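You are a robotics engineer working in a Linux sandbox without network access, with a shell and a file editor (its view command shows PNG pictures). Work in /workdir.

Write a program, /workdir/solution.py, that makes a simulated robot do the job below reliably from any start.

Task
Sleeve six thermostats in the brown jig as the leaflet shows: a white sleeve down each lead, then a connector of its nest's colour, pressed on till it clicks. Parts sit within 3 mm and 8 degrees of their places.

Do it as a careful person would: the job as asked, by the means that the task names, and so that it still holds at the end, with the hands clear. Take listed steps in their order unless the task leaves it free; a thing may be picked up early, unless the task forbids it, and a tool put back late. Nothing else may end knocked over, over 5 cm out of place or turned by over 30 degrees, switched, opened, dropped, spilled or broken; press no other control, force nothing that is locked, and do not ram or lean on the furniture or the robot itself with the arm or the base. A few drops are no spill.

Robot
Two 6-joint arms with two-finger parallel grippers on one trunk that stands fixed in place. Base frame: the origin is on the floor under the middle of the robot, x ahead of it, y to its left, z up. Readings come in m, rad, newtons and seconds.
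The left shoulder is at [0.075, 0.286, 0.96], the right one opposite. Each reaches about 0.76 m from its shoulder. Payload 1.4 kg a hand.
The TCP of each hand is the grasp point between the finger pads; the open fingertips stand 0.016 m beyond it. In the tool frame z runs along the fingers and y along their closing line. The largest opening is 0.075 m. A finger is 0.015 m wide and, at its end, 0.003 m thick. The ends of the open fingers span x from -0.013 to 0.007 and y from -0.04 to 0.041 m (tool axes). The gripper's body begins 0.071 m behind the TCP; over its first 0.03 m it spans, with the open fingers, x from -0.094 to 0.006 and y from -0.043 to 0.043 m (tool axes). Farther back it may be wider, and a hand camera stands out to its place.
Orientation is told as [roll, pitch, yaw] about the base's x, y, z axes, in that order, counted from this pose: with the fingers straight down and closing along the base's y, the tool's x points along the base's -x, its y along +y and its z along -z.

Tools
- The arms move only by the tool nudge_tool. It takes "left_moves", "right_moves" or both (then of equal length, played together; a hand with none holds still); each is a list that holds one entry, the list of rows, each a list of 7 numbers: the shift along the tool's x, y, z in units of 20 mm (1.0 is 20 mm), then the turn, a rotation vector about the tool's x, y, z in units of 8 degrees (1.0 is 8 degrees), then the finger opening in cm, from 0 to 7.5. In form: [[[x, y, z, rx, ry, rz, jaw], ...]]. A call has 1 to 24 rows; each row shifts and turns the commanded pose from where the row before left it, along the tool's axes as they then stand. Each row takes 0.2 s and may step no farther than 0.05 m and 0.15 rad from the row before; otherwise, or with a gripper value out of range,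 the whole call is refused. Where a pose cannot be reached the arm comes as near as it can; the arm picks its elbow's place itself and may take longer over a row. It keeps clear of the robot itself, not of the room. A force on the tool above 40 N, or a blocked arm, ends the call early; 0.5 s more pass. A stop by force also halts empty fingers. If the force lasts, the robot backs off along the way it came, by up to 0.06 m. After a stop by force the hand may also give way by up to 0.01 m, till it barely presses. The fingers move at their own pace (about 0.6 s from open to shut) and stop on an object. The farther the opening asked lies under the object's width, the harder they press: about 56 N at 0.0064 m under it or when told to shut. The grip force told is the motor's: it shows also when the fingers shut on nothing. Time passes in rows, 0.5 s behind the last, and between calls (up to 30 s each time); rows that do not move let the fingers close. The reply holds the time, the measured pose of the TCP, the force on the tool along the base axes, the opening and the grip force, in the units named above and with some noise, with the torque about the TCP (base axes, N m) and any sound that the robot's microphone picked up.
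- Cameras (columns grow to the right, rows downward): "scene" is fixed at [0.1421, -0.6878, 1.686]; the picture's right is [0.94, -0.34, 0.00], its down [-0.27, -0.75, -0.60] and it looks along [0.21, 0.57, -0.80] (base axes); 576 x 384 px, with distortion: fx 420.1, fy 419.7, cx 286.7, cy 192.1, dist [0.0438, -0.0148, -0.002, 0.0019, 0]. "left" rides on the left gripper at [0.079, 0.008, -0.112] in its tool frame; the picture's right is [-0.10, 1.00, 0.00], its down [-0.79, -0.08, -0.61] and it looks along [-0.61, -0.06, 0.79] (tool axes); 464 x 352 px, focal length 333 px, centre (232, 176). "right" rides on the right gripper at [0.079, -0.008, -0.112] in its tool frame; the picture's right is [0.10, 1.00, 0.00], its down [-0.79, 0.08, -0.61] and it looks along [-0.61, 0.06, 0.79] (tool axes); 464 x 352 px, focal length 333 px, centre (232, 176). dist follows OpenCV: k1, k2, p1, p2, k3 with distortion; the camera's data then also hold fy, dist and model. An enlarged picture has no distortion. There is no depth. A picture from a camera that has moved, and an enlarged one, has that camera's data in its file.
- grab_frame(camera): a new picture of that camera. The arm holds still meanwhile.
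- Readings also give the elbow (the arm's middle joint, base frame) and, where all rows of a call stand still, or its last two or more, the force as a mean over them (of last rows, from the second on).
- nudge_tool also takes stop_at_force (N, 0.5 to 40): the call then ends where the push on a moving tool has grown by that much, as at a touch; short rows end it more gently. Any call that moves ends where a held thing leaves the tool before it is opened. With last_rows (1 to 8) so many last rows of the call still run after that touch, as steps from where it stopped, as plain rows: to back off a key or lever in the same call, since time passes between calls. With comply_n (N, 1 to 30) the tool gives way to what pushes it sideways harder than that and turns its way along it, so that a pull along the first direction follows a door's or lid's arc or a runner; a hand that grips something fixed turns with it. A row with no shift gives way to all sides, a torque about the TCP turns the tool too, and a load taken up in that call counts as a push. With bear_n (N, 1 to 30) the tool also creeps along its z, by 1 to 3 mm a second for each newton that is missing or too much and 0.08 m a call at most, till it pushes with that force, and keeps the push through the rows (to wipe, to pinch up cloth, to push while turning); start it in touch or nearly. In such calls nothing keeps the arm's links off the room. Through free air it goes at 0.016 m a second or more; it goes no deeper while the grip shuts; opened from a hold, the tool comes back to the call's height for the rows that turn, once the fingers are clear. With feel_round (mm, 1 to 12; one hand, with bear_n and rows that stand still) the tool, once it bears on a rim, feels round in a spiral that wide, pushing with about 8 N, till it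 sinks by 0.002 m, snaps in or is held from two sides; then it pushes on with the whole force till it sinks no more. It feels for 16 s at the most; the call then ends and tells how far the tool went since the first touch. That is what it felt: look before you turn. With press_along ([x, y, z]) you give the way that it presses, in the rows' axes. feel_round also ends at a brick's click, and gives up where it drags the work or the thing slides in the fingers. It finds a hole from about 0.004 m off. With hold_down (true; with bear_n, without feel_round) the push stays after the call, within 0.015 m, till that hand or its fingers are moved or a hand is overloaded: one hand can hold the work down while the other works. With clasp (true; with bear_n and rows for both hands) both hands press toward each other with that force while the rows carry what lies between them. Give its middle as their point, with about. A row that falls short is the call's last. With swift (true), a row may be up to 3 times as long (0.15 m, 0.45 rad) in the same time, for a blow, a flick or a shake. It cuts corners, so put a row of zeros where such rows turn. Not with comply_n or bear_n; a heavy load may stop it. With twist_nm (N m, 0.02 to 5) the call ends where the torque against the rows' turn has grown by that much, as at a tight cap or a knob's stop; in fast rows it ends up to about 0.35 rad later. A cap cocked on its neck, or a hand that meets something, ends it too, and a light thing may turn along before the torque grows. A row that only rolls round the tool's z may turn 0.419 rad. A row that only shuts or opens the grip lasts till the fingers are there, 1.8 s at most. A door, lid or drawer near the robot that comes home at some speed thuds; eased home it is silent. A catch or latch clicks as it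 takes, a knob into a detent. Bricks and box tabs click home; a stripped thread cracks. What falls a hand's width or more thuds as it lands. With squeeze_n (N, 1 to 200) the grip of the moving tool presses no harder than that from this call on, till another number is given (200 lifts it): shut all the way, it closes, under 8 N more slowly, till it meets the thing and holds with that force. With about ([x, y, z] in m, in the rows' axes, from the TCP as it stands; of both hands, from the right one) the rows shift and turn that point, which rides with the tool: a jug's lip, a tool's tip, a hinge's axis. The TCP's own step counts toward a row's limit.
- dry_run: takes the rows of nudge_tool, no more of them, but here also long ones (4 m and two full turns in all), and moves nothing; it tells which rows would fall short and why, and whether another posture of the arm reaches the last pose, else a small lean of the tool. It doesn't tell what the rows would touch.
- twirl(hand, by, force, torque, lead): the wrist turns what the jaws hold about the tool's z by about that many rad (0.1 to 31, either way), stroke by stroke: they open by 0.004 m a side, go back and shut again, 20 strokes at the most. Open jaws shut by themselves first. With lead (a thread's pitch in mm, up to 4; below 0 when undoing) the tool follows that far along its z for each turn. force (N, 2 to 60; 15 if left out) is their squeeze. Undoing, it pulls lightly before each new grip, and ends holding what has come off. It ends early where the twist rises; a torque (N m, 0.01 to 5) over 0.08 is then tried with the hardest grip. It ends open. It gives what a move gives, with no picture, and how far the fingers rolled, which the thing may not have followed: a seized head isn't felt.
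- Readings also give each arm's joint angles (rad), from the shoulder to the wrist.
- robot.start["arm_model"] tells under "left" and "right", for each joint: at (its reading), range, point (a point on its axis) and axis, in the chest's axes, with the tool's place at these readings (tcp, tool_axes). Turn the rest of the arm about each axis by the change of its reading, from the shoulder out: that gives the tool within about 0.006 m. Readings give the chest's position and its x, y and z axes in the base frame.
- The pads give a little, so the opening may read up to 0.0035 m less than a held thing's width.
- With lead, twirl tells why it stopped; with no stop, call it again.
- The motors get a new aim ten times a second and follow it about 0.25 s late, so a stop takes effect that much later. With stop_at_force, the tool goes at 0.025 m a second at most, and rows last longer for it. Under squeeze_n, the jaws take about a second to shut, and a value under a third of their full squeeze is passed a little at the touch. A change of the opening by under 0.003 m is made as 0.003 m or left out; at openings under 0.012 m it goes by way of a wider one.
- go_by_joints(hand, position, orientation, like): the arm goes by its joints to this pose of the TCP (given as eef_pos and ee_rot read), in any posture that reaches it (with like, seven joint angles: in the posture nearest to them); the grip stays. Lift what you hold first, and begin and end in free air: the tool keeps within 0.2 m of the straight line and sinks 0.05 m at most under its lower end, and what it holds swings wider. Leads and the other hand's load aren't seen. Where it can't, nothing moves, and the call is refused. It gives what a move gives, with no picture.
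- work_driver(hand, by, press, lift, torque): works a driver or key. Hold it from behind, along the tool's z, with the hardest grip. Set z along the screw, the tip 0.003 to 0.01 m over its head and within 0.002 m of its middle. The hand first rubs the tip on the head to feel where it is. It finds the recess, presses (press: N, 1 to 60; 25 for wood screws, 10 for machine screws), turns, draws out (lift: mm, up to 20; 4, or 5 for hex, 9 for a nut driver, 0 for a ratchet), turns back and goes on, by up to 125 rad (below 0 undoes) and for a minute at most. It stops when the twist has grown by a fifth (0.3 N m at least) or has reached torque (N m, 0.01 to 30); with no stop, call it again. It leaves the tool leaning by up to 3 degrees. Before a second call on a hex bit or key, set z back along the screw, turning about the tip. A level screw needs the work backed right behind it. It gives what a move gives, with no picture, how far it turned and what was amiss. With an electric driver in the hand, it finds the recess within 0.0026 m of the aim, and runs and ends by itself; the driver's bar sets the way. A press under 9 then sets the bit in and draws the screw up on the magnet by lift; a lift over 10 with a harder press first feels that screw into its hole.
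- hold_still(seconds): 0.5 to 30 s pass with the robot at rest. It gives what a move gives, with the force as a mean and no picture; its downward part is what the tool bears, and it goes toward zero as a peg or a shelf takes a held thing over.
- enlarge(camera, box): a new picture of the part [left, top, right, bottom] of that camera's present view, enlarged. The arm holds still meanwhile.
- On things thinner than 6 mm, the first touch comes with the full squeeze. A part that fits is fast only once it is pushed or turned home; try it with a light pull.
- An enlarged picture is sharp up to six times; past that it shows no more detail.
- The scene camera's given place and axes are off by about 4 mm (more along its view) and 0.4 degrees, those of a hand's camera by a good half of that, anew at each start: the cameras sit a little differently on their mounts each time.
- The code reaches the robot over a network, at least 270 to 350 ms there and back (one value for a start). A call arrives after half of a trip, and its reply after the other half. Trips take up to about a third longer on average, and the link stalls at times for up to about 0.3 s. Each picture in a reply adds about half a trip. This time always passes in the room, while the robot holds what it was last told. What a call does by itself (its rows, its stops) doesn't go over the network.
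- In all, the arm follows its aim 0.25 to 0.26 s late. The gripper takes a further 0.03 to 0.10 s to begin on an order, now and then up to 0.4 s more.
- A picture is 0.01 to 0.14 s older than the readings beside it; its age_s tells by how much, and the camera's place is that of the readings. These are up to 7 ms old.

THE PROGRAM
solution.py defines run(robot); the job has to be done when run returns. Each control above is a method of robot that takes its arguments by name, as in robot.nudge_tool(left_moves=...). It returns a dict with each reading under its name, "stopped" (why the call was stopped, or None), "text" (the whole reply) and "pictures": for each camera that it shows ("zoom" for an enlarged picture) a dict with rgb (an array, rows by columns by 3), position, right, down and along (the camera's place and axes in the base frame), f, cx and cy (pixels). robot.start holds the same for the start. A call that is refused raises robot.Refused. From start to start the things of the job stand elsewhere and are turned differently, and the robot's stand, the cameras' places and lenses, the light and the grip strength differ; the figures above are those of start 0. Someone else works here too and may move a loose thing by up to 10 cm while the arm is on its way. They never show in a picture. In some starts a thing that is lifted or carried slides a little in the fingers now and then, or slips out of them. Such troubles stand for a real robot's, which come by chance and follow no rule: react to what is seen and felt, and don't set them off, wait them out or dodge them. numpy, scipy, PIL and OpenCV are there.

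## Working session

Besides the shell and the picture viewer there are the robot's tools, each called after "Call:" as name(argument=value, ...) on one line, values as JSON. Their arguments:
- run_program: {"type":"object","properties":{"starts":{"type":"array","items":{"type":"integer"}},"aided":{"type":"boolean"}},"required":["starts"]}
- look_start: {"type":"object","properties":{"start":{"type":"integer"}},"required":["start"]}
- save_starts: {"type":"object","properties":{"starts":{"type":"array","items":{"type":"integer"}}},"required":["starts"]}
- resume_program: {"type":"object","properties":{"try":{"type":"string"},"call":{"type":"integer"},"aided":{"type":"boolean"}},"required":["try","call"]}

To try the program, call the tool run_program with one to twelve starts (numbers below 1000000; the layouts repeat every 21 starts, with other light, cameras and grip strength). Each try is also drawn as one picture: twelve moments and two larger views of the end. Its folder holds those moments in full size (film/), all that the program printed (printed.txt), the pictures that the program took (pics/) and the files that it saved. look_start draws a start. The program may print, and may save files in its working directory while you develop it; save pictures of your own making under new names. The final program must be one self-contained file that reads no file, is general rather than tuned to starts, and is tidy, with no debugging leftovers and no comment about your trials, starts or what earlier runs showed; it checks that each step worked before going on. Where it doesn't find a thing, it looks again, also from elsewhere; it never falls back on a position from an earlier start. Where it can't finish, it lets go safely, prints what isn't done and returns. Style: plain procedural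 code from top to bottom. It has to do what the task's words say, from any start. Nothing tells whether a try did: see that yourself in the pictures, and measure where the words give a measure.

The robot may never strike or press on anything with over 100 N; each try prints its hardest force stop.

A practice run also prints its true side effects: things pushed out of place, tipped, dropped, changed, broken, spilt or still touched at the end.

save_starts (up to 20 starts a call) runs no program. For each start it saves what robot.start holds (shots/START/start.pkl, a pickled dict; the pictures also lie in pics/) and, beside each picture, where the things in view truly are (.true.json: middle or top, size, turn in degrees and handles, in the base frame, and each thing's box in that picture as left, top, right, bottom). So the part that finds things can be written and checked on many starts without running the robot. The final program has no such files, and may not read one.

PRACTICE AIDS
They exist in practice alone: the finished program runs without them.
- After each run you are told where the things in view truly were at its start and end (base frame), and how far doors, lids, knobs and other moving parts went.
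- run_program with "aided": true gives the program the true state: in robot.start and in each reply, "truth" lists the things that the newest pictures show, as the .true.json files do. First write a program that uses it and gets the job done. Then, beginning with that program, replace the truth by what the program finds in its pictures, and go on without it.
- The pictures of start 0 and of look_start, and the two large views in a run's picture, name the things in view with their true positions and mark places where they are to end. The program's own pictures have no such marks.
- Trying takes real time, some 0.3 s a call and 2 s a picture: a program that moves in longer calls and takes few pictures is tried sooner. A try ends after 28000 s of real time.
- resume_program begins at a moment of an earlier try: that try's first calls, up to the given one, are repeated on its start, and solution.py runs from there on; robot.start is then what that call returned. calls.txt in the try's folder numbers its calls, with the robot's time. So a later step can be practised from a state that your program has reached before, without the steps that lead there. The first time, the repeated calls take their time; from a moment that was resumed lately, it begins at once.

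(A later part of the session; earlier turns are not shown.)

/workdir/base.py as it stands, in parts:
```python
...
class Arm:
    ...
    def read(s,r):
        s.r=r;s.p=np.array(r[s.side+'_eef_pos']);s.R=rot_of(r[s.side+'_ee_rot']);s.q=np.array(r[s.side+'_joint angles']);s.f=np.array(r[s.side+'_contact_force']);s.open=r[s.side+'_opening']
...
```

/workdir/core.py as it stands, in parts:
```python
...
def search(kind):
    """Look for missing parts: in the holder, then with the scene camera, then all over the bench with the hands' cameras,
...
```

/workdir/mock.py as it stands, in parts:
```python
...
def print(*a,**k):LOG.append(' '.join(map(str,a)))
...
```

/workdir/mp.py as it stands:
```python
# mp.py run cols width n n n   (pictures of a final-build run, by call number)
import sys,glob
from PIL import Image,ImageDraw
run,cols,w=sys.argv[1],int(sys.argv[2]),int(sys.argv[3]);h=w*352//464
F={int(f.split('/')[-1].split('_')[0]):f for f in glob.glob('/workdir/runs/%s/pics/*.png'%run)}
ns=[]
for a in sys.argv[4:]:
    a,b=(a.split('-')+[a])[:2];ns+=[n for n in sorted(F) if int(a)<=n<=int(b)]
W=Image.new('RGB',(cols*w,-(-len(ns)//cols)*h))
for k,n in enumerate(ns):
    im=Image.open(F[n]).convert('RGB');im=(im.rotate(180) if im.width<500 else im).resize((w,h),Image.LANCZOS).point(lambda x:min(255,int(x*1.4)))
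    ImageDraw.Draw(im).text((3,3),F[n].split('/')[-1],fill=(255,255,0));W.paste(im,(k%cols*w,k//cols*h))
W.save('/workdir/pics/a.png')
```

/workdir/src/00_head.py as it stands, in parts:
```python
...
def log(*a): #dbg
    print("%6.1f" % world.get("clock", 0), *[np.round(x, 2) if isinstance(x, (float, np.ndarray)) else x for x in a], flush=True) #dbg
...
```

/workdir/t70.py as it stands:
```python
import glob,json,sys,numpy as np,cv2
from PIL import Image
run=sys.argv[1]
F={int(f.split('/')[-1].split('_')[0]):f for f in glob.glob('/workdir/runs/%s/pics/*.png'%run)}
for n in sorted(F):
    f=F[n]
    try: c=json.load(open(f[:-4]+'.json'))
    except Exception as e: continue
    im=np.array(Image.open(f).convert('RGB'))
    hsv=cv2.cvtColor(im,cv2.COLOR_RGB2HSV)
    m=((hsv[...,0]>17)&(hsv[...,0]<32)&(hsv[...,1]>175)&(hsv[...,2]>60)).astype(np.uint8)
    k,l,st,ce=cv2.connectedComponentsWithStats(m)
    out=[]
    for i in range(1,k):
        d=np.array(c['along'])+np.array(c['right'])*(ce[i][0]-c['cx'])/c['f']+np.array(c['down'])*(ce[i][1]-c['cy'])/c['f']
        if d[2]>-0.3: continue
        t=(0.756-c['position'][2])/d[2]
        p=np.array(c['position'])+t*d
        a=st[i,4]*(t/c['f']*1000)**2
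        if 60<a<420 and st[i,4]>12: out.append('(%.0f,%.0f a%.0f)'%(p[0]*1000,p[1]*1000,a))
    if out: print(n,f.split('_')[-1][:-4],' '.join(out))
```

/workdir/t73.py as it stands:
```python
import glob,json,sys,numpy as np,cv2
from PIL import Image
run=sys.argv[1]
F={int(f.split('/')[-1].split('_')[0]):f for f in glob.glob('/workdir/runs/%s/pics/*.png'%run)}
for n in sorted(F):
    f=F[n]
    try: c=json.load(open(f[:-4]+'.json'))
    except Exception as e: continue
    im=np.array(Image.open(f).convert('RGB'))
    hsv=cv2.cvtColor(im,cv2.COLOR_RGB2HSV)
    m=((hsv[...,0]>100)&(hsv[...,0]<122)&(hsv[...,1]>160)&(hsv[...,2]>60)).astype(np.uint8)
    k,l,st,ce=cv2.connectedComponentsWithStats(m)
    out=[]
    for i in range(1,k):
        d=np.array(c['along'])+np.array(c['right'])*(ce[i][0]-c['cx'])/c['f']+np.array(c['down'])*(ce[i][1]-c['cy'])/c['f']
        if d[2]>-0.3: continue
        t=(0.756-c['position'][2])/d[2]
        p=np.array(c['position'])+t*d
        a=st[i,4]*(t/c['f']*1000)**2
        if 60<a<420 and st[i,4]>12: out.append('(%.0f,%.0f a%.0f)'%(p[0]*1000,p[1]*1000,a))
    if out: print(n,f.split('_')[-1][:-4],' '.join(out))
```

Call:
run_program(starts=[16801,16804,16805,16809,16811,16814,16816,16818,16819,16800,16807,16815])

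```text
start 16801: the program ran to its end; ended at 2491 s after 1531 calls; force stops 0; side effects: none; picture: runs/060_start16801/film.png
truly, at the start (base frame, m): stiff-lead thermostat middle [0.777, 0.181, 0.787], turned 100.0 degrees; short sleeve middle [0.537, -0.263, 0.777], turned -90.0 degrees; stiff-lead thermostat middle [0.583, 0.187, 0.787], turned -8.0 degrees; short sleeve middle [0.537, -0.305, 0.777], turned -90.0 degrees; stiff-lead thermostat middle [0.556, 0.108, 0.787], turned 105.0 degrees; short sleeve middle [0.537, -0.347, 0.777], turned -90.0 degrees; stiff-lead thermostat middle [0.539, -0.15, 0.787], turned 79.0 degrees; short sleeve middle [0.581, -0.263, 0.777], turned -90.0 degrees; stiff-lead thermostat middle [0.628, 0.13, 0.787], turned -2.0 degrees; short sleeve middle [0.581, -0.305, 0.777], turned -90.0 degrees; stiff-lead thermostat middle [0.589, -0.04, 0.787], turned 15.0 degrees; short sleeve middle [0.581, -0.347, 0.777], turned -90.0 degrees; red connector middle [0.42, -0.44, 0.745], turned 118.0 degrees; blue connector middle [0.564, -0.083, 0.745], turned 14.0 degrees; yellow connector middle [0.488, -0.114, 0.755], turned 142.0 degrees; blue connector middle [0.457, -0.235, 0.744], turned 95.0 degrees
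truly, at the end (base frame, m): stiff-lead thermostat middle [0.485, -0.122, 0.796], turned -90.0 degrees; short sleeve middle [0.485, 0.07, 0.791], turned -98.0 degrees; stiff-lead thermostat middle [0.486, 0.021, 0.796], turned -90.0 degrees; short sleeve middle [0.485, -0.027, 0.791], turned -78.0 degrees; stiff-lead thermostat middle [0.486, 0.071, 0.796], turned -90.0 degrees; short sleeve middle [0.485, -0.122, 0.791], turned -90.0 degrees; stiff-lead thermostat middle [0.485, -0.074, 0.796], turned -91.0 degrees; short sleeve middle [0.486, 0.022, 0.791], turned -60.0 degrees; stiff-lead thermostat middle [0.485, -0.026, 0.796], turned -90.0 degrees; short sleeve middle [0.485, -0.074, 0.791], turned -76.0 degrees; stiff-lead thermostat middle [0.485, -0.17, 0.796], turned -91.0 degrees; short sleeve middle [0.485, -0.169, 0.791], turned -87.0 degrees; red connector middle [0.486, 0.071, 0.845], turned 156.0 degrees; blue connector middle [0.485, 0.022, 0.845], turned -114.0 degrees; yellow connector middle [0.485, -0.17, 0.845], turned 48.0 degrees; blue connector middle [0.485, -0.074, 0.845], turned -178.0 degrees
All six thermostats are sleeved and have their connectors.

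start 16804: the program ran to its end; ended at 2102 s after 1288 calls; force stops 0; side effects: none; picture: runs/060_start16804/film.png
truly, at the start (base frame, m): stiff-lead thermostat middle [0.536, 0.358, 0.787], turned 132.0 degrees; stiff-lead thermostat middle [0.522, 0.188, 0.787], turned 20.0 degrees; stiff-lead thermostat middle [0.65, 0.205, 0.787], turned -178.0 degrees; short sleeve middle [0.537, -0.297, 0.777], turned -90.0 degrees; stiff-lead thermostat middle [0.418, -0.081, 0.787], turned 47.0 degrees; short sleeve middle [0.581, -0.213, 0.777], turned -90.0 degrees; stiff-lead thermostat middle [0.518, 0.285, 0.787], turned 154.0 degrees; stiff-lead thermostat middle [0.392, 0.077, 0.787], turned 115.0 degrees; short sleeve middle [0.581, -0.297, 0.777], turned -90.0 degrees; red connector middle [0.438, 0.087, 0.745], turned -16.0 degrees; blue connector middle [0.601, -0.149, 0.745], turned -14.0 degrees; yellow connector middle [0.535, -0.352, 0.745], turned -65.0 degrees; blue connector middle [0.4, -0.285, 0.745], turned 24.0 degrees; red connector middle [0.512, -0.387, 0.745], turned -101.0 degrees; yellow connector middle [0.361, -0.077, 0.745], turned 89.0 degrees; ceramic spacer middle [0.455, 0.466, 0.767], turned -90.0 degrees
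truly, at the end (base frame, m): stiff-lead thermostat middle [0.485, -0.12, 0.796], turned -90.0 degrees; stiff-lead thermostat middle [0.484, 0.121, 0.796], turned -90.0 degrees; short sleeve middle [0.485, 0.024, 0.791], turned -67.0 degrees; stiff-lead thermostat middle [0.485, -0.024, 0.796], turned -90.0 degrees; short sleeve middle [0.486, -0.072, 0.791], turned -103.0 degrees; stiff-lead thermostat middle [0.485, -0.071, 0.796], turned -90.0 degrees; short sleeve middle [0.484, 0.072, 0.791], turned -101.0 degrees; stiff-lead thermostat middle [0.485, 0.073, 0.796], turned -90.0 degrees; short sleeve middle [0.486, -0.025, 0.791], turned -105.0 degrees; stiff-lead thermostat middle [0.485, 0.025, 0.796], turned -90.0 degrees; short sleeve middle [0.485, -0.119, 0.791], turned -67.0 degrees; red connector middle [0.485, 0.121, 0.845], turned -139.0 degrees; blue connector middle [0.485, -0.024, 0.845], turned -113.0 degrees; yellow connector middle [0.485, -0.12, 0.845], turned 163.0 degrees; blue connector middle [0.485, 0.073, 0.845], turned -162.0 degrees; red connector middle [0.485, -0.071, 0.845], turned 165.0 degrees
All six thermostats are sleeved and have their connectors.

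start 16805: the program ran to its end; ended at 2335 s after 1443 calls; force stops 0; side effects: none; picture: runs/060_start16805/film.png
truly, at the start (base frame, m): stiff-lead thermostat middle [0.478, 0.196, 0.787], turned 160.0 degrees; stiff-lead thermostat middle [0.632, 0.037, 0.787], turned 178.0 degrees; short sleeve middle [0.537, -0.355, 0.777], turned -90.0 degrees; stiff-lead thermostat middle [0.585, 0.182, 0.787], turned 124.0 degrees; short sleeve middle [0.537, -0.397, 0.777], turned -90.0 degrees; stiff-lead thermostat middle [0.432, -0.044, 0.787], turned -168.0 degrees; short sleeve middle [0.581, -0.313, 0.777], turned -90.0 degrees; stiff-lead thermostat middle [0.692, 0.234, 0.787], turned -1.0 degrees; short sleeve middle [0.581, -0.355, 0.777], turned -90.0 degrees; stiff-lead thermostat middle [0.402, 0.019, 0.787], turned -120.0 degrees; short sleeve middle [0.581, -0.397, 0.777], turned -90.0 degrees; red connector middle [0.486, -0.074, 0.753], turned -153.0 degrees; blue connector middle [0.369, -0.328, 0.745], turned 162.0 degrees; yellow connector middle [0.508, -0.117, 0.759], turned 48.0 degrees; blue connector middle [0.503, -0.274, 0.745], turned 178.0 degrees; red connector middle [0.373, -0.223, 0.745], turned -81.0 degrees
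truly, at the end (base frame, m): stiff-lead thermostat middle [0.486, -0.027, 0.796], turned -90.0 degrees; short sleeve middle [0.486, 0.021, 0.791], turned -60.0 degrees; stiff-lead thermostat middle [0.486, -0.124, 0.796], turned -90.0 degrees; short sleeve middle [0.485, -0.076, 0.791], turned -105.0 degrees; stiff-lead thermostat middle [0.485, -0.22, 0.796], turned -90.0 degrees; short sleeve middle [0.485, -0.172, 0.791], turned -75.0 degrees; stiff-lead thermostat middle [0.485, 0.021, 0.796], turned -90.0 degrees; short sleeve middle [0.486, -0.027, 0.791], turned -57.0 degrees; stiff-lead thermostat middle [0.485, -0.171, 0.796], turned -90.0 degrees; short sleeve middle [0.486, -0.125, 0.791], turned -67.0 degrees; stiff-lead thermostat middle [0.485, -0.076, 0.796], turned -89.0 degrees; short sleeve middle [0.485, -0.22, 0.791], turned -46.0 degrees; red connector middle [0.485, 0.021, 0.845], turned -172.0 degrees; blue connector middle [0.485, -0.124, 0.845], turned 141.0 degrees; yellow connector middle [0.485, -0.076, 0.845], turned -179.0 degrees; blue connector middle [0.485, -0.027, 0.845], turned -173.0 degrees
All six thermostats are sleeved and have their connectors.

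start 16809: the program ran to its end; ended at 2337 s after 1411 calls; force stops 0; side effects: none; picture: runs/060_start16809/film.png
truly, at the start (base frame, m): stiff-lead thermostat middle [0.615, 0.074, 0.787], turned 51.0 degrees; short sleeve middle [0.537, -0.163, 0.777], turned -90.0 degrees; stiff-lead thermostat middle [0.297, 0.27, 0.787], turned 110.0 degrees; short sleeve middle [0.537, -0.205, 0.777], turned -90.0 degrees; stiff-lead thermostat middle [0.357, 0.251, 0.787], turned -29.0 degrees; stiff-lead thermostat middle [0.449, 0.357, 0.787], turned -147.0 degrees; short sleeve middle [0.581, -0.163, 0.777], turned -90.0 degrees; stiff-lead thermostat middle [0.636, 0.307, 0.787], turned -2.0 degrees; short sleeve middle [0.581, -0.205, 0.777], turned -90.0 degrees; stiff-lead thermostat middle [0.551, 0.224, 0.787], turned 9.0 degrees; short sleeve middle [0.581, -0.247, 0.777], turned -90.0 degrees; red connector middle [0.521, -0.115, 0.745], turned 24.0 degrees; blue connector middle [0.488, -0.314, 0.745], turned 81.0 degrees; yellow connector middle [0.554, -0.128, 0.745], turned 167.0 degrees; blue connector middle [0.561, -0.289, 0.745], turned -74.0 degrees; red connector middle [0.377, 0.004, 0.745], turned 94.0 degrees
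truly, at the end (base frame, m): stiff-lead thermostat middle [0.485, 0.026, 0.796], turned -90.0 degrees; short sleeve middle [0.485, 0.171, 0.791], turned -122.0 degrees; stiff-lead thermostat middle [0.485, -0.07, 0.796], turned -90.0 degrees; short sleeve middle [0.486, 0.074, 0.791], turned -100.0 degrees; stiff-lead thermostat middle [0.485, 0.17, 0.796], turned -90.0 degrees; short sleeve middle [0.485, -0.023, 0.791], turned -66.0 degrees; stiff-lead thermostat middle [0.485, 0.074, 0.796], turned -90.0 degrees; short sleeve middle [0.485, 0.122, 0.791], turned -78.0 degrees; stiff-lead thermostat middle [0.485, 0.122, 0.796], turned -90.0 degrees; short sleeve middle [0.484, 0.026, 0.791], turned -66.0 degrees; stiff-lead thermostat middle [0.484, -0.022, 0.796], turned -90.0 degrees; short sleeve middle [0.485, -0.07, 0.791], turned -103.0 degrees; red connector middle [0.485, 0.17, 0.845], turned -171.0 degrees; blue connector middle [0.485, 0.122, 0.845], turned 179.0 degrees; yellow connector middle [0.485, 0.074, 0.845], turned -173.0 degrees; blue connector middle [0.485, 0.026, 0.845], turned 154.0 degrees
A step failed: a connector is no longer where it was
All six thermostats are sleeved and have their connectors.

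start 16811: the program ran to its end; ended at 2100 s after 1324 calls; force stops 0; side effects: none; picture: runs/060_start16811/film.png
truly, at the start (base frame, m): stiff-lead thermostat middle [0.397, -0.465, 0.787], turned 124.0 degrees; short sleeve middle [0.229, -0.53, 0.777], turned -135.0 degrees; stiff-lead thermostat middle [0.497, -0.154, 0.787], turned -165.0 degrees; short sleeve middle [0.199, -0.56, 0.777], turned -135.0 degrees; stiff-lead thermostat middle [0.417, -0.057, 0.787], turned 78.0 degrees; short sleeve middle [0.17, -0.59, 0.777], turned -135.0 degrees; stiff-lead thermostat middle [0.368, -0.085, 0.787], turned -158.0 degrees; short sleeve middle [0.26, -0.561, 0.777], turned -135.0 degrees; stiff-lead thermostat middle [0.307, -0.177, 0.787], turned 161.0 degrees; short sleeve middle [0.231, -0.591, 0.777], turned -135.0 degrees; stiff-lead thermostat middle [0.41, -0.147, 0.787], turned -100.0 degrees; short sleeve middle [0.201, -0.621, 0.777], turned -135.0 degrees; red connector middle [0.356, -0.574, 0.745], turned 93.0 degrees; blue connector middle [0.359, -0.226, 0.745], turned 129.0 degrees; yellow connector middle [0.226, -0.351, 0.745], turned 57.0 degrees; blue connector middle [0.382, -0.515, 0.745], turned -89.0 degrees
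truly, at the end (base frame, m): stiff-lead thermostat middle [0.258, -0.427, 0.796], turned -135.0 degrees; short sleeve middle [0.428, -0.258, 0.791], turned -162.0 degrees; stiff-lead thermostat middle [0.326, -0.359, 0.796], turned -135.0 degrees; short sleeve middle [0.36, -0.327, 0.791], turned -173.0 degrees; stiff-lead thermostat middle [0.292, -0.393, 0.796], turned -134.0 degrees; short sleeve middle [0.292, -0.394, 0.791], turned 169.0 degrees; stiff-lead thermostat middle [0.36, -0.326, 0.796], turned -135.0 degrees; short sleeve middle [0.394, -0.293, 0.791], turned -168.0 degrees; stiff-lead thermostat middle [0.428, -0.258, 0.796], turned -135.0 degrees; short sleeve middle [0.326, -0.359, 0.791], turned -179.0 degrees; stiff-lead thermostat middle [0.394, -0.293, 0.796], turned -135.0 degrees; short sleeve middle [0.258, -0.427, 0.791], turned 157.0 degrees; red connector middle [0.292, -0.393, 0.845], turned 128.0 degrees; blue connector middle [0.394, -0.293, 0.845], turned 133.0 degrees; yellow connector middle [0.36, -0.326, 0.845], turned 127.0 degrees; blue connector middle [0.326, -0.359, 0.846], turned 120.0 degrees
All six thermostats are sleeved and have their connectors.

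start 16814: the program ran to its end; ended at 2474 s after 1458 calls; force stops 0; side effects: none; picture: runs/060_start16814/film.png
truly, at the start (base frame, m): stiff-lead thermostat middle [0.578, -0.1, 0.787], turned -34.0 degrees; short sleeve middle [0.537, -0.263, 0.777], turned -90.0 degrees; stiff-lead thermostat middle [0.615, -0.008, 0.787], turned 172.0 degrees; short sleeve middle [0.537, -0.305, 0.777], turned -90.0 degrees; stiff-lead thermostat middle [0.35, 0.064, 0.787], turned -9.0 degrees; short sleeve middle [0.537, -0.347, 0.777], turned -90.0 degrees; stiff-lead thermostat middle [0.633, 0.115, 0.787], turned 166.0 degrees; short sleeve middle [0.581, -0.263, 0.777], turned -90.0 degrees; stiff-lead thermostat middle [0.395, 0.249, 0.787], turned 60.0 degrees; short sleeve middle [0.581, -0.305, 0.777], turned -90.0 degrees; stiff-lead thermostat middle [0.543, 0.173, 0.787], turned 176.0 degrees; short sleeve middle [0.581, -0.347, 0.777], turned -90.0 degrees; red connector middle [0.441, -0.235, 0.745], turned 178.0 degrees; blue connector middle [0.642, -0.111, 0.745], turned -59.0 degrees; yellow connector middle [0.624, -0.134, 0.745], turned -3.0 degrees; blue connector middle [0.535, -0.029, 0.745], turned 57.0 degrees
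truly, at the end (base frame, m): stiff-lead thermostat middle [0.485, -0.026, 0.796], turned -91.0 degrees; short sleeve middle [0.485, 0.07, 0.791], turned -100.0 degrees; stiff-lead thermostat middle [0.485, -0.169, 0.796], turned -90.0 degrees; short sleeve middle [0.484, -0.026, 0.791], turned -89.0 degrees; stiff-lead thermostat middle [0.485, -0.122, 0.796], turned -90.0 degrees; short sleeve middle [0.484, -0.122, 0.791], turned -102.0 degrees; stiff-lead thermostat middle [0.485, 0.022, 0.796], turned -91.0 degrees; short sleeve middle [0.486, 0.022, 0.791], turned -68.0 degrees; stiff-lead thermostat middle [0.485, -0.073, 0.796], turned -90.0 degrees; short sleeve middle [0.484, -0.074, 0.791], turned -72.0 degrees; stiff-lead thermostat middle [0.485, 0.07, 0.796], turned -90.0 degrees; short sleeve middle [0.484, -0.17, 0.791], turned -64.0 degrees; red connector middle [0.485, -0.122, 0.845], turned 144.0 degrees; blue connector middle [0.485, -0.073, 0.845], turned 147.0 degrees; yellow connector middle [0.485, -0.026, 0.845], turned 155.0 degrees; blue connector middle [0.485, 0.022, 0.845], turned 156.0 degrees
A step failed: the thermostat could not be fitted
All six thermostats are sleeved and have their connectors.

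start 16816: the program ran to its end; ended at 2205 s after 1376 calls; force stops 0; side effects: none; picture: runs/060_start16816/film.png
truly, at the start (base frame, m): stiff-lead thermostat middle [0.57, 0.049, 0.787], turned -11.0 degrees; short sleeve middle [0.537, -0.313, 0.777], turned -90.0 degrees; stiff-lead thermostat middle [0.456, 0.201, 0.787], turned 62.0 degrees; short sleeve middle [0.537, -0.355, 0.777], turned -90.0 degrees; stiff-lead thermostat middle [0.541, 0.169, 0.787], turned -140.0 degrees; short sleeve middle [0.537, -0.397, 0.777], turned -90.0 degrees; stiff-lead thermostat middle [0.518, 0.267, 0.787], turned 97.0 degrees; short sleeve middle [0.581, -0.313, 0.777], turned -90.0 degrees; stiff-lead thermostat middle [0.544, 0.115, 0.787], turned 40.0 degrees; short sleeve middle [0.581, -0.355, 0.777], turned -90.0 degrees; stiff-lead thermostat middle [0.361, 0.015, 0.787], turned -40.0 degrees; short sleeve middle [0.581, -0.397, 0.777], turned -90.0 degrees; red connector middle [0.62, -0.106, 0.745], turned -132.0 degrees; blue connector middle [0.355, -0.155, 0.745], turned 125.0 degrees; yellow connector middle [0.394, -0.409, 0.745], turned 59.0 degrees; blue connector middle [0.44, -0.07, 0.745], turned 56.0 degrees
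truly, at the end (base frame, m): stiff-lead thermostat middle [0.484, 0.02, 0.796], turned -90.0 degrees; short sleeve middle [0.485, 0.02, 0.791], turned -65.0 degrees; stiff-lead thermostat middle [0.486, -0.172, 0.796], turned -90.0 degrees; short sleeve middle [0.486, -0.076, 0.791], turned -97.0 degrees; stiff-lead thermostat middle [0.485, -0.027, 0.796], turned -88.0 degrees; short sleeve middle [0.486, -0.173, 0.791], turned -77.0 degrees; stiff-lead thermostat middle [0.485, -0.123, 0.796], turned -90.0 degrees; short sleeve middle [0.486, -0.028, 0.791], turned -62.0 degrees; stiff-lead thermostat middle [0.486, -0.075, 0.796], turned -90.0 degrees; short sleeve middle [0.485, -0.123, 0.791], turned -105.0 degrees; stiff-lead thermostat middle [0.485, -0.22, 0.796], turned -90.0 degrees; short sleeve middle [0.484, -0.22, 0.791], turned -45.0 degrees; red connector middle [0.485, -0.172, 0.845], turned 134.0 degrees; blue connector middle [0.485, -0.123, 0.845], turned 156.0 degrees; yellow connector middle [0.486, -0.075, 0.845], turned 163.0 degrees; blue connector middle [0.485, -0.027, 0.845], turned -158.0 degrees
A step failed: the connector is not between the fingers
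All six thermostats are sleeved and have their connectors.

start 16818: the program ran to its end; ended at 2497 s after 1536 calls; force stops 0; side effects: none; picture: runs/060_start16818/film.png
truly, at the start (base frame, m): stiff-lead thermostat middle [0.394, 0.068, 0.787], turned 154.0 degrees; short sleeve middle [0.537, -0.163, 0.777], turned -90.0 degrees; stiff-lead thermostat middle [0.574, 0.168, 0.787], turned -68.0 degrees; short sleeve middle [0.537, -0.205, 0.777], turned -90.0 degrees; stiff-lead thermostat middle [0.534, 0.282, 0.787], turned 21.0 degrees; short sleeve middle [0.537, -0.247, 0.777], turned -90.0 degrees; stiff-lead thermostat middle [0.279, 0.168, 0.787], turned -65.0 degrees; short sleeve middle [0.581, -0.163, 0.777], turned -90.0 degrees; stiff-lead thermostat middle [0.693, 0.373, 0.787], turned -117.0 degrees; short sleeve middle [0.581, -0.205, 0.777], turned -90.0 degrees; stiff-lead thermostat middle [0.529, 0.35, 0.787], turned 134.0 degrees; short sleeve middle [0.581, -0.247, 0.777], turned -90.0 degrees; red connector middle [0.36, -0.156, 0.745], turned 148.0 degrees; blue connector middle [0.377, -0.214, 0.745], turned -135.0 degrees; yellow connector middle [0.439, -0.277, 0.745], turned 176.0 degrees; blue connector middle [0.607, 0.055, 0.745], turned 47.0 degrees
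truly, at the end (base frame, m): stiff-lead thermostat middle [0.486, 0.17, 0.796], turned -90.0 degrees; short sleeve middle [0.485, 0.17, 0.791], turned -80.0 degrees; stiff-lead thermostat middle [0.486, 0.075, 0.796], turned -90.0 degrees; short sleeve middle [0.486, 0.074, 0.791], turned -157.0 degrees; stiff-lead thermostat middle [0.484, -0.023, 0.796], turned -90.0 degrees; short sleeve middle [0.485, -0.023, 0.791], turned -88.0 degrees; stiff-lead thermostat middle [0.485, -0.07, 0.796], turned -90.0 degrees; short sleeve middle [0.485, 0.122, 0.791], turned -87.0 degrees; stiff-lead thermostat middle [0.486, 0.027, 0.796], turned -90.0 degrees; short sleeve middle [0.486, 0.027, 0.791], turned -61.0 degrees; stiff-lead thermostat middle [0.485, 0.122, 0.796], turned -90.0 degrees; short sleeve middle [0.485, -0.07, 0.791], turned -95.0 degrees; red connector middle [0.484, -0.022, 0.845], turned 163.0 degrees; blue connector middle [0.485, 0.027, 0.845], turned -172.0 degrees; yellow connector middle [0.485, 0.075, 0.845], turned 154.0 degrees; blue connector middle [0.485, 0.122, 0.845], turned 174.0 degrees
A step failed: a connector does not show where it should
A step failed: the connector is not between the fingers
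A step failed: a connector is no longer where it was
All six thermostats are sleeved and have their connectors.

start 16819: the program ran to its end; ended at 2830 s after 1688 calls; force stops 0; side effects: sl tip3 on the floor; picture: runs/060_start16819/film.png
truly, at the start (base frame, m): stiff-lead thermostat middle [0.434, 0.179, 0.787], turned -177.0 degrees; short sleeve middle [0.537, -0.213, 0.777], turned -90.0 degrees; stiff-lead thermostat middle [0.367, 0.225, 0.787], turned -89.0 degrees; short sleeve middle [0.537, -0.255, 0.777], turned -90.0 degrees; stiff-lead thermostat middle [0.358, -0.046, 0.787], turned -176.0 degrees; short sleeve middle [0.537, -0.297, 0.777], turned -90.0 degrees; stiff-lead thermostat middle [0.372, 0.031, 0.787], turned -82.0 degrees; short sleeve middle [0.581, -0.213, 0.777], turned -90.0 degrees; stiff-lead thermostat middle [0.417, 0.073, 0.787], turned -93.0 degrees; short sleeve middle [0.581, -0.255, 0.777], turned -90.0 degrees; stiff-lead thermostat middle [0.662, 0.288, 0.787], turned 33.0 degrees; short sleeve middle [0.581, -0.297, 0.777], turned -90.0 degrees; red connector middle [0.547, -0.167, 0.745], turned 144.0 degrees; blue connector middle [0.572, 0.054, 0.745], turned 117.0 degrees; yellow connector middle [0.558, -0.389, 0.745], turned 140.0 degrees; blue connector middle [0.483, -0.073, 0.753], turned 1.0 degrees
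truly, at the end (base frame, m): stiff-lead thermostat middle [0.484, 0.12, 0.796], turned -90.0 degrees; short sleeve middle [0.484, 0.12, 0.791], turned -88.0 degrees; stiff-lead thermostat middle [0.485, 0.072, 0.796], turned -90.0 degrees; short sleeve middle [0.485, 0.024, 0.791], turned -67.0 degrees; stiff-lead thermostat middle [0.485, -0.071, 0.796], turned -90.0 degrees; short sleeve middle [0.485, -0.071, 0.791], turned -97.0 degrees; stiff-lead thermostat middle [0.485, -0.12, 0.796], turned -90.0 degrees; short sleeve middle [0.485, 0.071, 0.791], turned -137.0 degrees; stiff-lead thermostat middle [0.486, 0.025, 0.796], turned -90.0 degrees; short sleeve middle [0.486, -0.024, 0.791], turned -75.0 degrees; stiff-lead thermostat middle [0.486, -0.024, 0.796], turned -90.0 degrees; short sleeve middle [0.485, -0.119, 0.791], turned -60.0 degrees; red connector middle [0.484, 0.12, 0.845], turned -173.0 degrees; blue connector middle [0.485, 0.072, 0.845], turned -148.0 degrees; yellow connector middle [0.485, -0.12, 0.845], turned 173.0 degrees; red connector middle [0.485, -0.071, 0.845], turned 149.0 degrees
A step failed: the fingers did not close on the connector
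A step failed: a part slipped out of the right hand
Not done: nest 4: connector missing

start 16800: the program ran to its end; ended at 2429 s after 1445 calls; force stops 0; side effects: none; picture: runs/060_start16800/film.png
truly, at the start (base frame, m): stiff-lead thermostat middle [0.552, -0.102, 0.787], turned 48.0 degrees; short sleeve middle [0.537, -0.213, 0.777], turned -90.0 degrees; stiff-lead thermostat middle [0.636, 0.177, 0.787], turned -151.0 degrees; short sleeve middle [0.537, -0.255, 0.777], turned -90.0 degrees; stiff-lead thermostat middle [0.387, -0.083, 0.787], turned -96.0 degrees; short sleeve middle [0.537, -0.297, 0.777], turned -90.0 degrees; stiff-lead thermostat middle [0.323, 0.098, 0.787], turned -108.0 degrees; short sleeve middle [0.581, -0.213, 0.777], turned -90.0 degrees; stiff-lead thermostat middle [0.283, 0.157, 0.787], turned 101.0 degrees; short sleeve middle [0.581, -0.255, 0.777], turned -90.0 degrees; stiff-lead thermostat middle [0.387, 0.212, 0.787], turned 1.0 degrees; short sleeve middle [0.581, -0.297, 0.777], turned -90.0 degrees; red connector middle [0.637, -0.335, 0.745], turned 13.0 degrees; blue connector middle [0.629, -0.055, 0.745], turned 39.0 degrees; yellow connector middle [0.362, 0.027, 0.745], turned 59.0 degrees; blue connector middle [0.556, -0.348, 0.745], turned -8.0 degrees
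truly, at the end (base frame, m): stiff-lead thermostat middle [0.485, -0.072, 0.796], turned -90.0 degrees; short sleeve middle [0.485, 0.12, 0.791], turned -80.0 degrees; stiff-lead thermostat middle [0.486, 0.072, 0.796], turned -90.0 degrees; short sleeve middle [0.485, 0.023, 0.791], turned -93.0 degrees; stiff-lead thermostat middle [0.485, 0.121, 0.796], turned -90.0 degrees; short sleeve middle [0.486, -0.072, 0.791], turned -68.0 degrees; stiff-lead thermostat middle [0.485, -0.12, 0.796], turned -90.0 degrees; short sleeve middle [0.486, 0.072, 0.791], turned -103.0 degrees; stiff-lead thermostat middle [0.486, -0.023, 0.796], turned -90.0 degrees; short sleeve middle [0.485, -0.023, 0.791], turned -67.0 degrees; stiff-lead thermostat middle [0.485, 0.024, 0.796], turned -90.0 degrees; short sleeve middle [0.485, -0.12, 0.791], turned -82.0 degrees; red connector middle [0.484, 0.121, 0.845], turned -173.0 degrees; blue connector middle [0.485, -0.023, 0.845], turned -173.0 degrees; yellow connector middle [0.485, 0.024, 0.845], turned -173.0 degrees; blue connector middle [0.485, 0.072, 0.845], turned 153.0 degrees
All six thermostats are sleeved and have their connectors.

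start 16807: the program ran to its end; ended at 2185 s after 1356 calls; force stops 0; side effects: none; picture: runs/060_start16807/film.png
truly, at the start (base frame, m): stiff-lead thermostat middle [0.29, -0.164, 0.787], turned 11.0 degrees; short sleeve middle [0.264, -0.495, 0.777], turned -135.0 degrees; stiff-lead thermostat middle [0.537, -0.147, 0.787], turned 94.0 degrees; short sleeve middle [0.235, -0.525, 0.777], turned -135.0 degrees; stiff-lead thermostat middle [0.456, -0.055, 0.787], turned 6.0 degrees; short sleeve middle [0.205, -0.554, 0.777], turned -135.0 degrees; stiff-lead thermostat middle [0.583, -0.272, 0.787], turned 112.0 degrees; short sleeve middle [0.295, -0.526, 0.777], turned -135.0 degrees; stiff-lead thermostat middle [0.64, -0.006, 0.787], turned 114.0 degrees; short sleeve middle [0.266, -0.556, 0.777], turned -135.0 degrees; stiff-lead thermostat middle [0.516, 0.013, 0.787], turned 106.0 degrees; short sleeve middle [0.236, -0.586, 0.777], turned -135.0 degrees; red connector middle [0.434, -0.234, 0.759], turned -176.0 degrees; blue connector middle [0.189, -0.577, 0.745], turned -44.0 degrees; yellow connector middle [0.389, -0.37, 0.745], turned -105.0 degrees; blue connector middle [0.219, -0.298, 0.745], turned 140.0 degrees
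truly, at the end (base frame, m): stiff-lead thermostat middle [0.429, -0.256, 0.796], turned -135.0 degrees; short sleeve middle [0.463, -0.222, 0.791], turned -130.0 degrees; stiff-lead thermostat middle [0.463, -0.222, 0.796], turned -136.0 degrees; short sleeve middle [0.395, -0.29, 0.791], turned -166.0 degrees; stiff-lead thermostat middle [0.328, -0.359, 0.796], turned -135.0 degrees; short sleeve middle [0.328, -0.358, 0.791], turned -153.0 degrees; stiff-lead thermostat middle [0.395, -0.291, 0.796], turned -135.0 degrees; short sleeve middle [0.429, -0.256, 0.791], turned -137.0 degrees; stiff-lead thermostat middle [0.293, -0.392, 0.796], turned -135.0 degrees; short sleeve middle [0.361, -0.325, 0.791], turned -154.0 degrees; stiff-lead thermostat middle [0.361, -0.325, 0.796], turned -135.0 degrees; short sleeve middle [0.293, -0.392, 0.791], turned 179.0 degrees; red connector middle [0.463, -0.222, 0.845], turned 166.0 degrees; blue connector middle [0.361, -0.325, 0.845], turned 119.0 degrees; yellow connector middle [0.395, -0.291, 0.845], turned 143.0 degrees; blue connector middle [0.429, -0.256, 0.845], turned 167.0 degrees
A step failed: the fingers came down on something over the connector
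All six thermostats are sleeved and have their connectors.

start 16815: the program ran to its end; ended at 2198 s after 1340 calls; force stops 0; side effects: none; picture: runs/060_start16815/film.png
truly, at the start (base frame, m): stiff-lead thermostat middle [0.512, -0.122, 0.787], turned 23.0 degrees; short sleeve middle [0.229, -0.53, 0.777], turned -135.0 degrees; stiff-lead thermostat middle [0.562, -0.296, 0.787], turned -49.0 degrees; short sleeve middle [0.199, -0.56, 0.777], turned -135.0 degrees; stiff-lead thermostat middle [0.449, -0.424, 0.787], turned -83.0 degrees; short sleeve middle [0.17, -0.59, 0.777], turned -135.0 degrees; stiff-lead thermostat middle [0.618, -0.205, 0.787], turned -113.0 degrees; short sleeve middle [0.26, -0.561, 0.777], turned -135.0 degrees; stiff-lead thermostat middle [0.389, 0.007, 0.787], turned -4.0 degrees; short sleeve middle [0.231, -0.591, 0.777], turned -135.0 degrees; stiff-lead thermostat middle [0.648, -0.131, 0.787], turned -88.0 degrees; short sleeve middle [0.201, -0.621, 0.777], turned -135.0 degrees; blue connector middle [0.307, -0.574, 0.745], turned 119.0 degrees; yellow connector middle [0.352, -0.326, 0.756], turned -83.0 degrees; blue connector middle [0.119, -0.644, 0.745], turned 180.0 degrees; red connector middle [0.438, -0.474, 0.745], turned 130.0 degrees
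truly, at the end (base frame, m): stiff-lead thermostat middle [0.292, -0.393, 0.796], turned -135.0 degrees; short sleeve middle [0.428, -0.259, 0.791], turned -142.0 degrees; stiff-lead thermostat middle [0.428, -0.259, 0.796], turned -135.0 degrees; short sleeve middle [0.36, -0.327, 0.791], turned -166.0 degrees; stiff-lead thermostat middle [0.36, -0.326, 0.796], turned -135.0 degrees; short sleeve middle [0.292, -0.393, 0.791], turned 178.0 degrees; stiff-lead thermostat middle [0.394, -0.291, 0.796], turned -135.0 degrees; short sleeve middle [0.393, -0.291, 0.791], turned -159.0 degrees; stiff-lead thermostat middle [0.258, -0.427, 0.796], turned -135.0 degrees; short sleeve middle [0.327, -0.36, 0.791], turned -159.0 degrees; stiff-lead thermostat middle [0.327, -0.36, 0.796], turned -135.0 degrees; short sleeve middle [0.259, -0.427, 0.791], turned -68.0 degrees; red connector middle [0.428, -0.259, 0.845], turned 129.0 degrees; blue connector middle [0.394, -0.291, 0.845], turned 119.0 degrees; yellow connector middle [0.36, -0.326, 0.845], turned 146.0 degrees; blue connector middle [0.327, -0.36, 0.845], turned 120.0 degrees
A step failed: a thermostat is no longer where it was
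All six thermostats are sleeved and have their connectors.
```

```bash
cd /workdir; cmp solution.py solution_final060.py && echo same; ls runs/060_start16819/pics | wc -l; sed 's/(hsv\[...,0\]>17)&(hsv\[...,0\]<32)&(hsv\[...,1\]>175)/(hsv[...,0]>100)\&(hsv[...,0]<122)\&(hsv[...,1]>160)/' t70.py > t73.py; python3 t73.py 060_start16819 | head -24 | cut -c1-150
```

```text
same
858
10 zoom (564,38 a126) (460,64 a81) (460,-31 a89) (479,-84 a129)
11 zoom (564,38 a104) (460,64 a62) (460,-31 a67) (480,-82 a72)
12 zoom (479,-84 a133)
14 zoom (564,38 a119) (460,64 a83) (460,-31 a85)
15 zoom (460,64 a79) (460,-31 a84) (479,-84 a118)
19 zoom (564,38 a112)
20 zoom (564,38 a123) (460,64 a80) (460,-31 a82) (479,-84 a113)
22 zoom (564,38 a121) (460,64 a82)
25 right (463,77 a86) (463,-20 a82)
27 right (464,-16 a68)
39 left (470,-68 a65) (453,-16 a101) (460,79 a81)
44 left (465,81 a99) (460,-11 a68) (475,-62 a67)
48 left (564,66 a93) (132,-220 a281) (103,-309 a71)
58 right (464,-19 a64)
107 right (462,-20 a110)
114 zoom (483,-69 a89) (464,-17 a109)
119 zoom (483,-74 a63)
148 right (466,-19 a66) (489,672 a88)
149 zoom (485,-72 a90) (466,-19 a113)
176 zoom (564,38 a117) (460,64 a81) (460,-31 a85)
177 zoom (460,64 a80) (460,-31 a85)
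180 zoom (563,38 a112)
181 zoom (564,38 a119) (460,64 a80) (460,-31 a86)
184 zoom (564,38 a121) (460,64 a80)
```

```bash
cd /workdir && python3 mp.py 060_start16819 5 370 107-175; python3 - <<'E'
import glob
run='/workdir/runs/060_start16819'
calls=[l.split() for l in open(run+'/calls.txt')]
pc=[c for c in calls if c[-1] in('grab_frame','enlarge')]
F=sorted((int(f.split('/')[-1].split('_')[0]),f.split('_')[-1]) for f in glob.glob(run+'/pics/*.png'))
F=[f for f in F if f[0]>0]
print([(c[0],c[1],f[0]) for c,f in zip(pc,F) if 107<=f[0]<=176])
E
```

```text
[('85', '157.9', 107), ('86', '158.7', 108), ('90', '167.2', 113), ('91', '168.1', 114), ('95', '176.7', 119), ('116', '206.9', 143), ('117', '207.7', 144), ('120', '214.1', 148), ('121', '214.9', 149), ('125', '226.4', 154), ('139', '245.0', 169), ('145', '263.9', 176)]
```

View /workdir/pics/a.png

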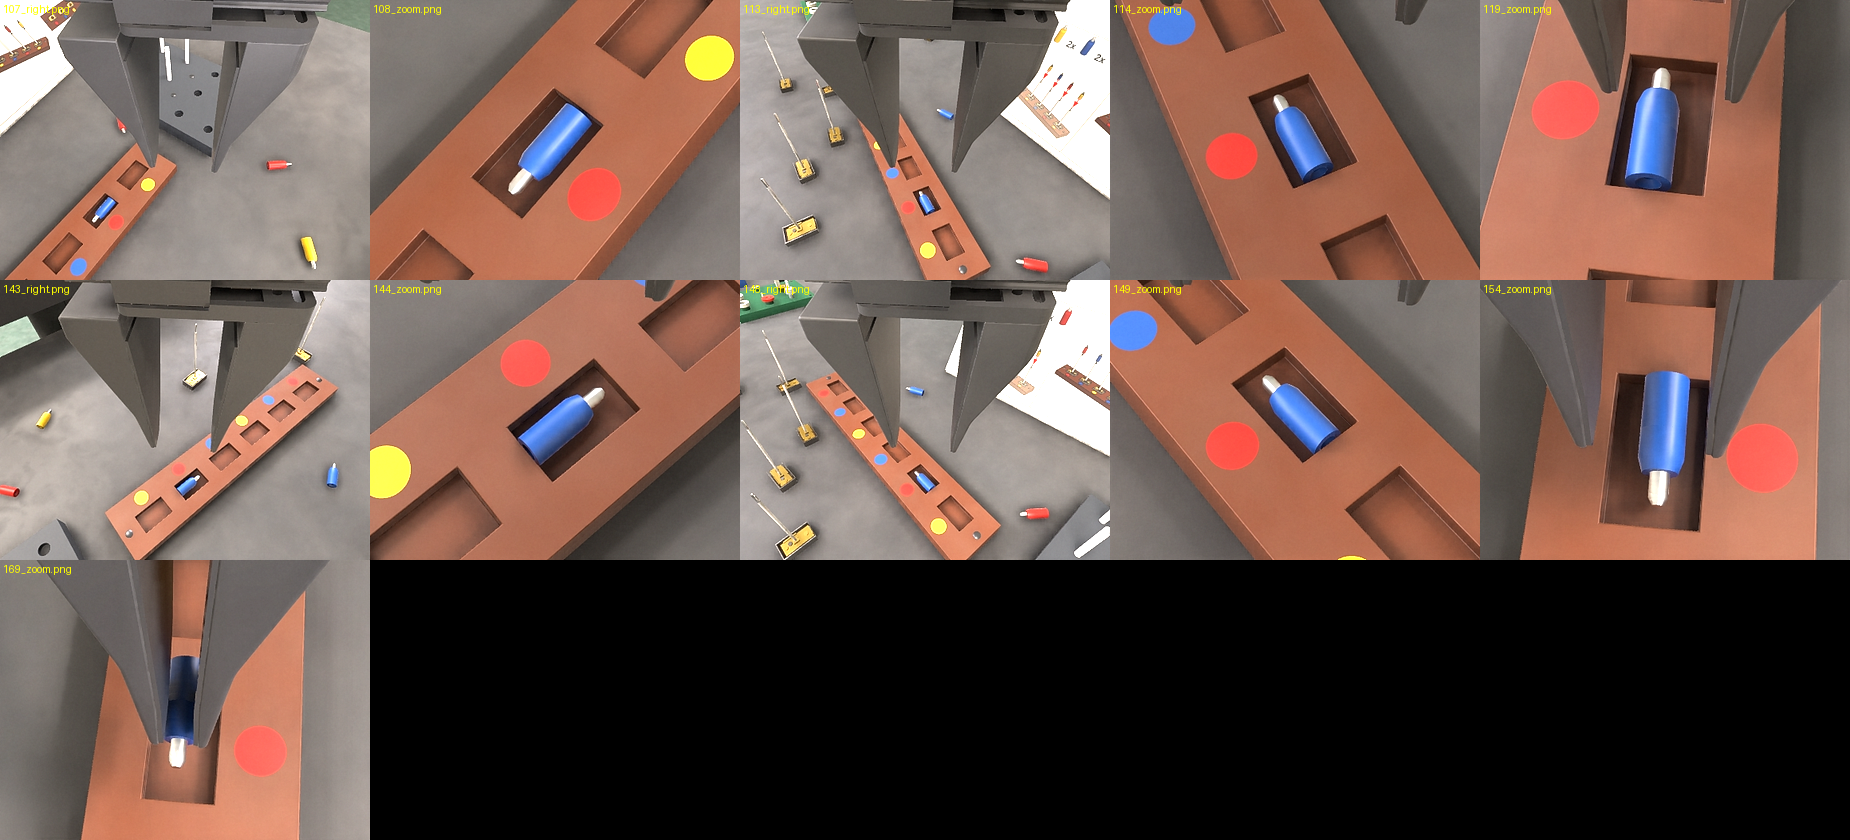

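```bash
cd /workdir && grep -n "^NEST\|^JIG_TOP\|NEST_FLOOR.*=\|NEST_HALF\|^JIG_" src/*.py | cut -c1-200; grep -n "def examine(" -A48 src/62_survey.py; grep -n "def near_a_step" -A6 src/*.py; grep -n '"supports"' src/*.py | cut -c1-190; cat > t74.py <<'E'
import glob,re,numpy as np
for f in sorted(glob.glob('runs/0[456]*/log.txt')):
    if int(f[5:8])<int(__import__('sys').argv[1]): continue
    L=open(f).read().splitlines();ex=None
    for i,l in enumerate(L):
        m=re.search(r'examined connector \w+ \[(.*)\] (\S+) (\S+)',l)
        if m: ex=m
        m=re.search(r'TAKE connector \w+ \w+ cost (\S+) pitch (\S+) grip \[(.*)\] (\S+)',l)
        if not m or not ex: continue
        z=float(ex[1].split()[2])
        if not 749<z<757: continue
        out=[]
        for k in L[i+1:i+60]:
            if 'TAKE' in k or 'examined' in k: break
            if 'shut' in k or 'TROUBLE' in k or 'deeper' in k: out.append(k[7:60].strip().replace('connector ',''))
        print(f[5:8],int(f[14:-8])%21,'z',z,'tilt',ex[3],'cost',m[1],'p',m[2],' '.join(m[3].split()),m[4],out)
E
python3 t74.py 47
```

```text
src/00_head.py:23:JIG_TOP = TABLE + 14 * MM
src/00_head.py:24:NEST_FLOOR = TABLE + 9 * MM
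src/00_head.py:27:NEST_Y = (2.5 - np.arange(6)) * 48 * MM
src/50_bench.py:7:JIG_EDGES = np.vstack([edge_box((-32 * MM, 24 * MM), (-156 * MM, 156 * MM), 0, (8, 50))]
299:def examine(arm, part):
300-    """Find exactly how a loose thermostat or connector lies."""
301-    view, rough = close_up(arm, part, sights_to_avoid(part))
302-    views, ways = [view], ON_LEVEL
303-    sights = [unit(middle_of(rough) - view["pose"][0])]
304-    if rough["kind"] == "connector" and not stands(rough) and near_a_step(middle_of(rough)):
305-        second, other = close_up(arm, part, sights)
306-        sights.append(unit(middle_of(other) - second["pose"][0]))
307-        squares = [np.eye(3) - np.outer(sight, sight) for sight in sights]
308-        middle = np.linalg.solve(sum(squares), squares[0] @ view["pose"][0] + squares[1] @ second["pose"][0])
309-        on_bench = on_level(view, project(view, middle_of(rough)), TABLE + CONNECTOR_RADIUS)
310-        if support_under(middle) == JIG_TOP and (middle[2] > TABLE + 9 * MM or box_gap(on_bench, *world["supports"][0]) < -3 * MM):
311-            views, middle[2] = [view, second], max(middle[2], NEST_FLOOR + CONNECTOR_RADIUS)
312-            ways = freedom(5 * MM * np.eye(3), 0.2 * rough["frame"][1].T[:2])
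313-        else:
314-            level = HOLDER_TOP if middle[2] > TABLE + 15 * MM else TABLE
315-            middle = on_level(view, project(view, middle_of(rough)), level + CONNECTOR_RADIUS)
316-        rough["frame"] = (rough["frame"][0] + middle - middle_of(rough), rough["frame"][1])
317-    frame, quality, _ = fit_either_way([unhidden(one, part) for one in views], rough, ways)
318-    part.update(kind=rough["kind"], frame=frame, detail=pixels_per_metre(view, frame[0]))
319-    log("examined", part["kind"], part["colour"], middle_of(part) * 1000, heading(frame[1][:, 0 if stands(part) else 2]) / DEG, frame[1][2, 2], quality) #dbg
320-    if quality < 0.55:
321-        doubt_part(part, "could not be made out")
322-    keep_off_walls(part)
323-    part.update(unseen=0, examined=arm["side"])
324-
325-
326-def sleeve_in(hole):
327-    return dict(kind="sleeve", hole=hole, frame=(placed(world["holder"], hole - HOLE_DEPTH * UP), world["holder"][1]))
328-
329-
330-def recount_sleeves():
331-    """Look from three sides whether a sleeve has dropped back into one of the holder's empty holes."""
332-    middle = placed(world["holder"], HOLDER_SLEEVES.mean(0) + 20 * MM * UP)
333-    sights, shows = [], []
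334-    for _ in range(3):
335-        arm = best_eye(middle, loose("sleeve"), sights, 55 * DEG)
336-        sights.append(unit(middle - go_and_look(arm, middle, loose("sleeve"), sights, elevation=55 * DEG)["pose"][0]))
337-        view = look_closely(arm, middle, 0.2)
338-        shows.append([find_rod(view, *placed(world["holder"], hole + np.outer((5, 45), MM * UP)), SLEEVE_RADIUS, 4 * MM, 2 * MM)[2]
339-                      for hole in HOLDER_SLEEVES])
340-    log("recount", np.array(shows).ravel()) #dbg
341-    for hole, qualities in zip(HOLDER_SLEEVES, np.transpose(shows)):
342-        known = any(norm(middle_of(part) - middle_of(sleeve_in(hole))) < 15 * MM for part in loose("sleeve"))
343-        if not known and np.sum(qualities > 0.7) > 1 and qualities[qualities > 0].min() > 0.55:
344-            take_in(sleeve_in(hole))
345-
346-
347-def examine_holder(arm, sleeve):
src/62_survey.py:285:def near_a_step(point):
src/62_survey.py-286-    return any(box_gap(point, frame, low, np.add(high, 0.1 * UP)) < 15 * MM for frame, low, high in world["supports"])
src/62_survey.py-287-
src/62_survey.py-288-
src/62_survey.py-289-def keep_off_walls(part):
src/62_survey.py-290-    """A connector that seems to reach into a wall lies against it. The more often it was not got, the more room is assumed."""
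src/62_survey.py-291-    least = CONNECTOR_RADIUS + 0.4 * MM * part.get("fails", 0)
src/60_parts.py:84:    for frame, low, high in world["supports"]:
src/62_survey.py:268:    return box_gap(middle_of(part), *world["supports"][0])
src/62_survey.py:286:    return any(box_gap(point, frame, low, np.add(high, 0.1 * UP)) < 15 * MM for frame, low, high in world["supports"])
src/62_survey.py:292:    for frame, low, high in world["supports"]:
src/62_survey.py:310:        if support_under(middle) == JIG_TOP and (middle[2] > TABLE + 9 * MM or box_gap(on_bench, *world["supports"][0]) < -3 * MM):
src/65_plan.py:158:    for frame, low, high in world["supports"]:
src/80_start.py:79:    world["supports"] = [(jig, (-0.032, -0.156, -0.02), (0.024, 0.156, 0)), (holder, (-0.084, -0.062, -0.02), (0.084, 0.062, 0))]
src/80_start.py:83:    world["boxes"] = ROBOT_BODY + [leaflet, wall] + neighbour + world["supports"]
048 1 z 754.79 tilt 0.12 cost 0.86 p -0.0 -14.92 -0.06 17.34 20.0 ['shut 7.7']
048 5 z 754.05 tilt -0.02 cost 1.24 p -0.0 16.55 -0.02 15.18 20.0 ['shut 7.4', 'TROUBLE: a is no longer where it was']
048 12 z 754.25 tilt -0.01 cost 1.16 p -0.0 -16.29 0.01 15.38 20.0 ['shut 7.8', 'TROUBLE: a does not show where it should']
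048 18 z 754.47 tilt 0.11 cost 1.92 p 15.0 -16.98 -0.02 13.92 20.0 ['shut 8.0']
048 19 z 754.01 tilt 0.03 cost 1.29 p -0.0 -16.31 -0.01 16.01 20.0 ['shut 7.6']
055 1 z 754.98 tilt 0.11 cost 0.87 p -0.0 -14.8 -0.05 17.17 20.0 ['shut 7.7']
055 5 z 754.19 tilt -0.03 cost 1.2 p -0.0 16.45 -0.01 15.07 20.0 ['shut 7.7']
055 18 z 754.57 tilt 0.11 cost 1.65 p 15.0 -16.85 -0.01 14.06 20.0 ['shut 7.8']
055 19 z 753.68 tilt -0.0 cost 1.62 p -0.0 -16.85 0. 15.43 20.0 ['shut 7.6']
```

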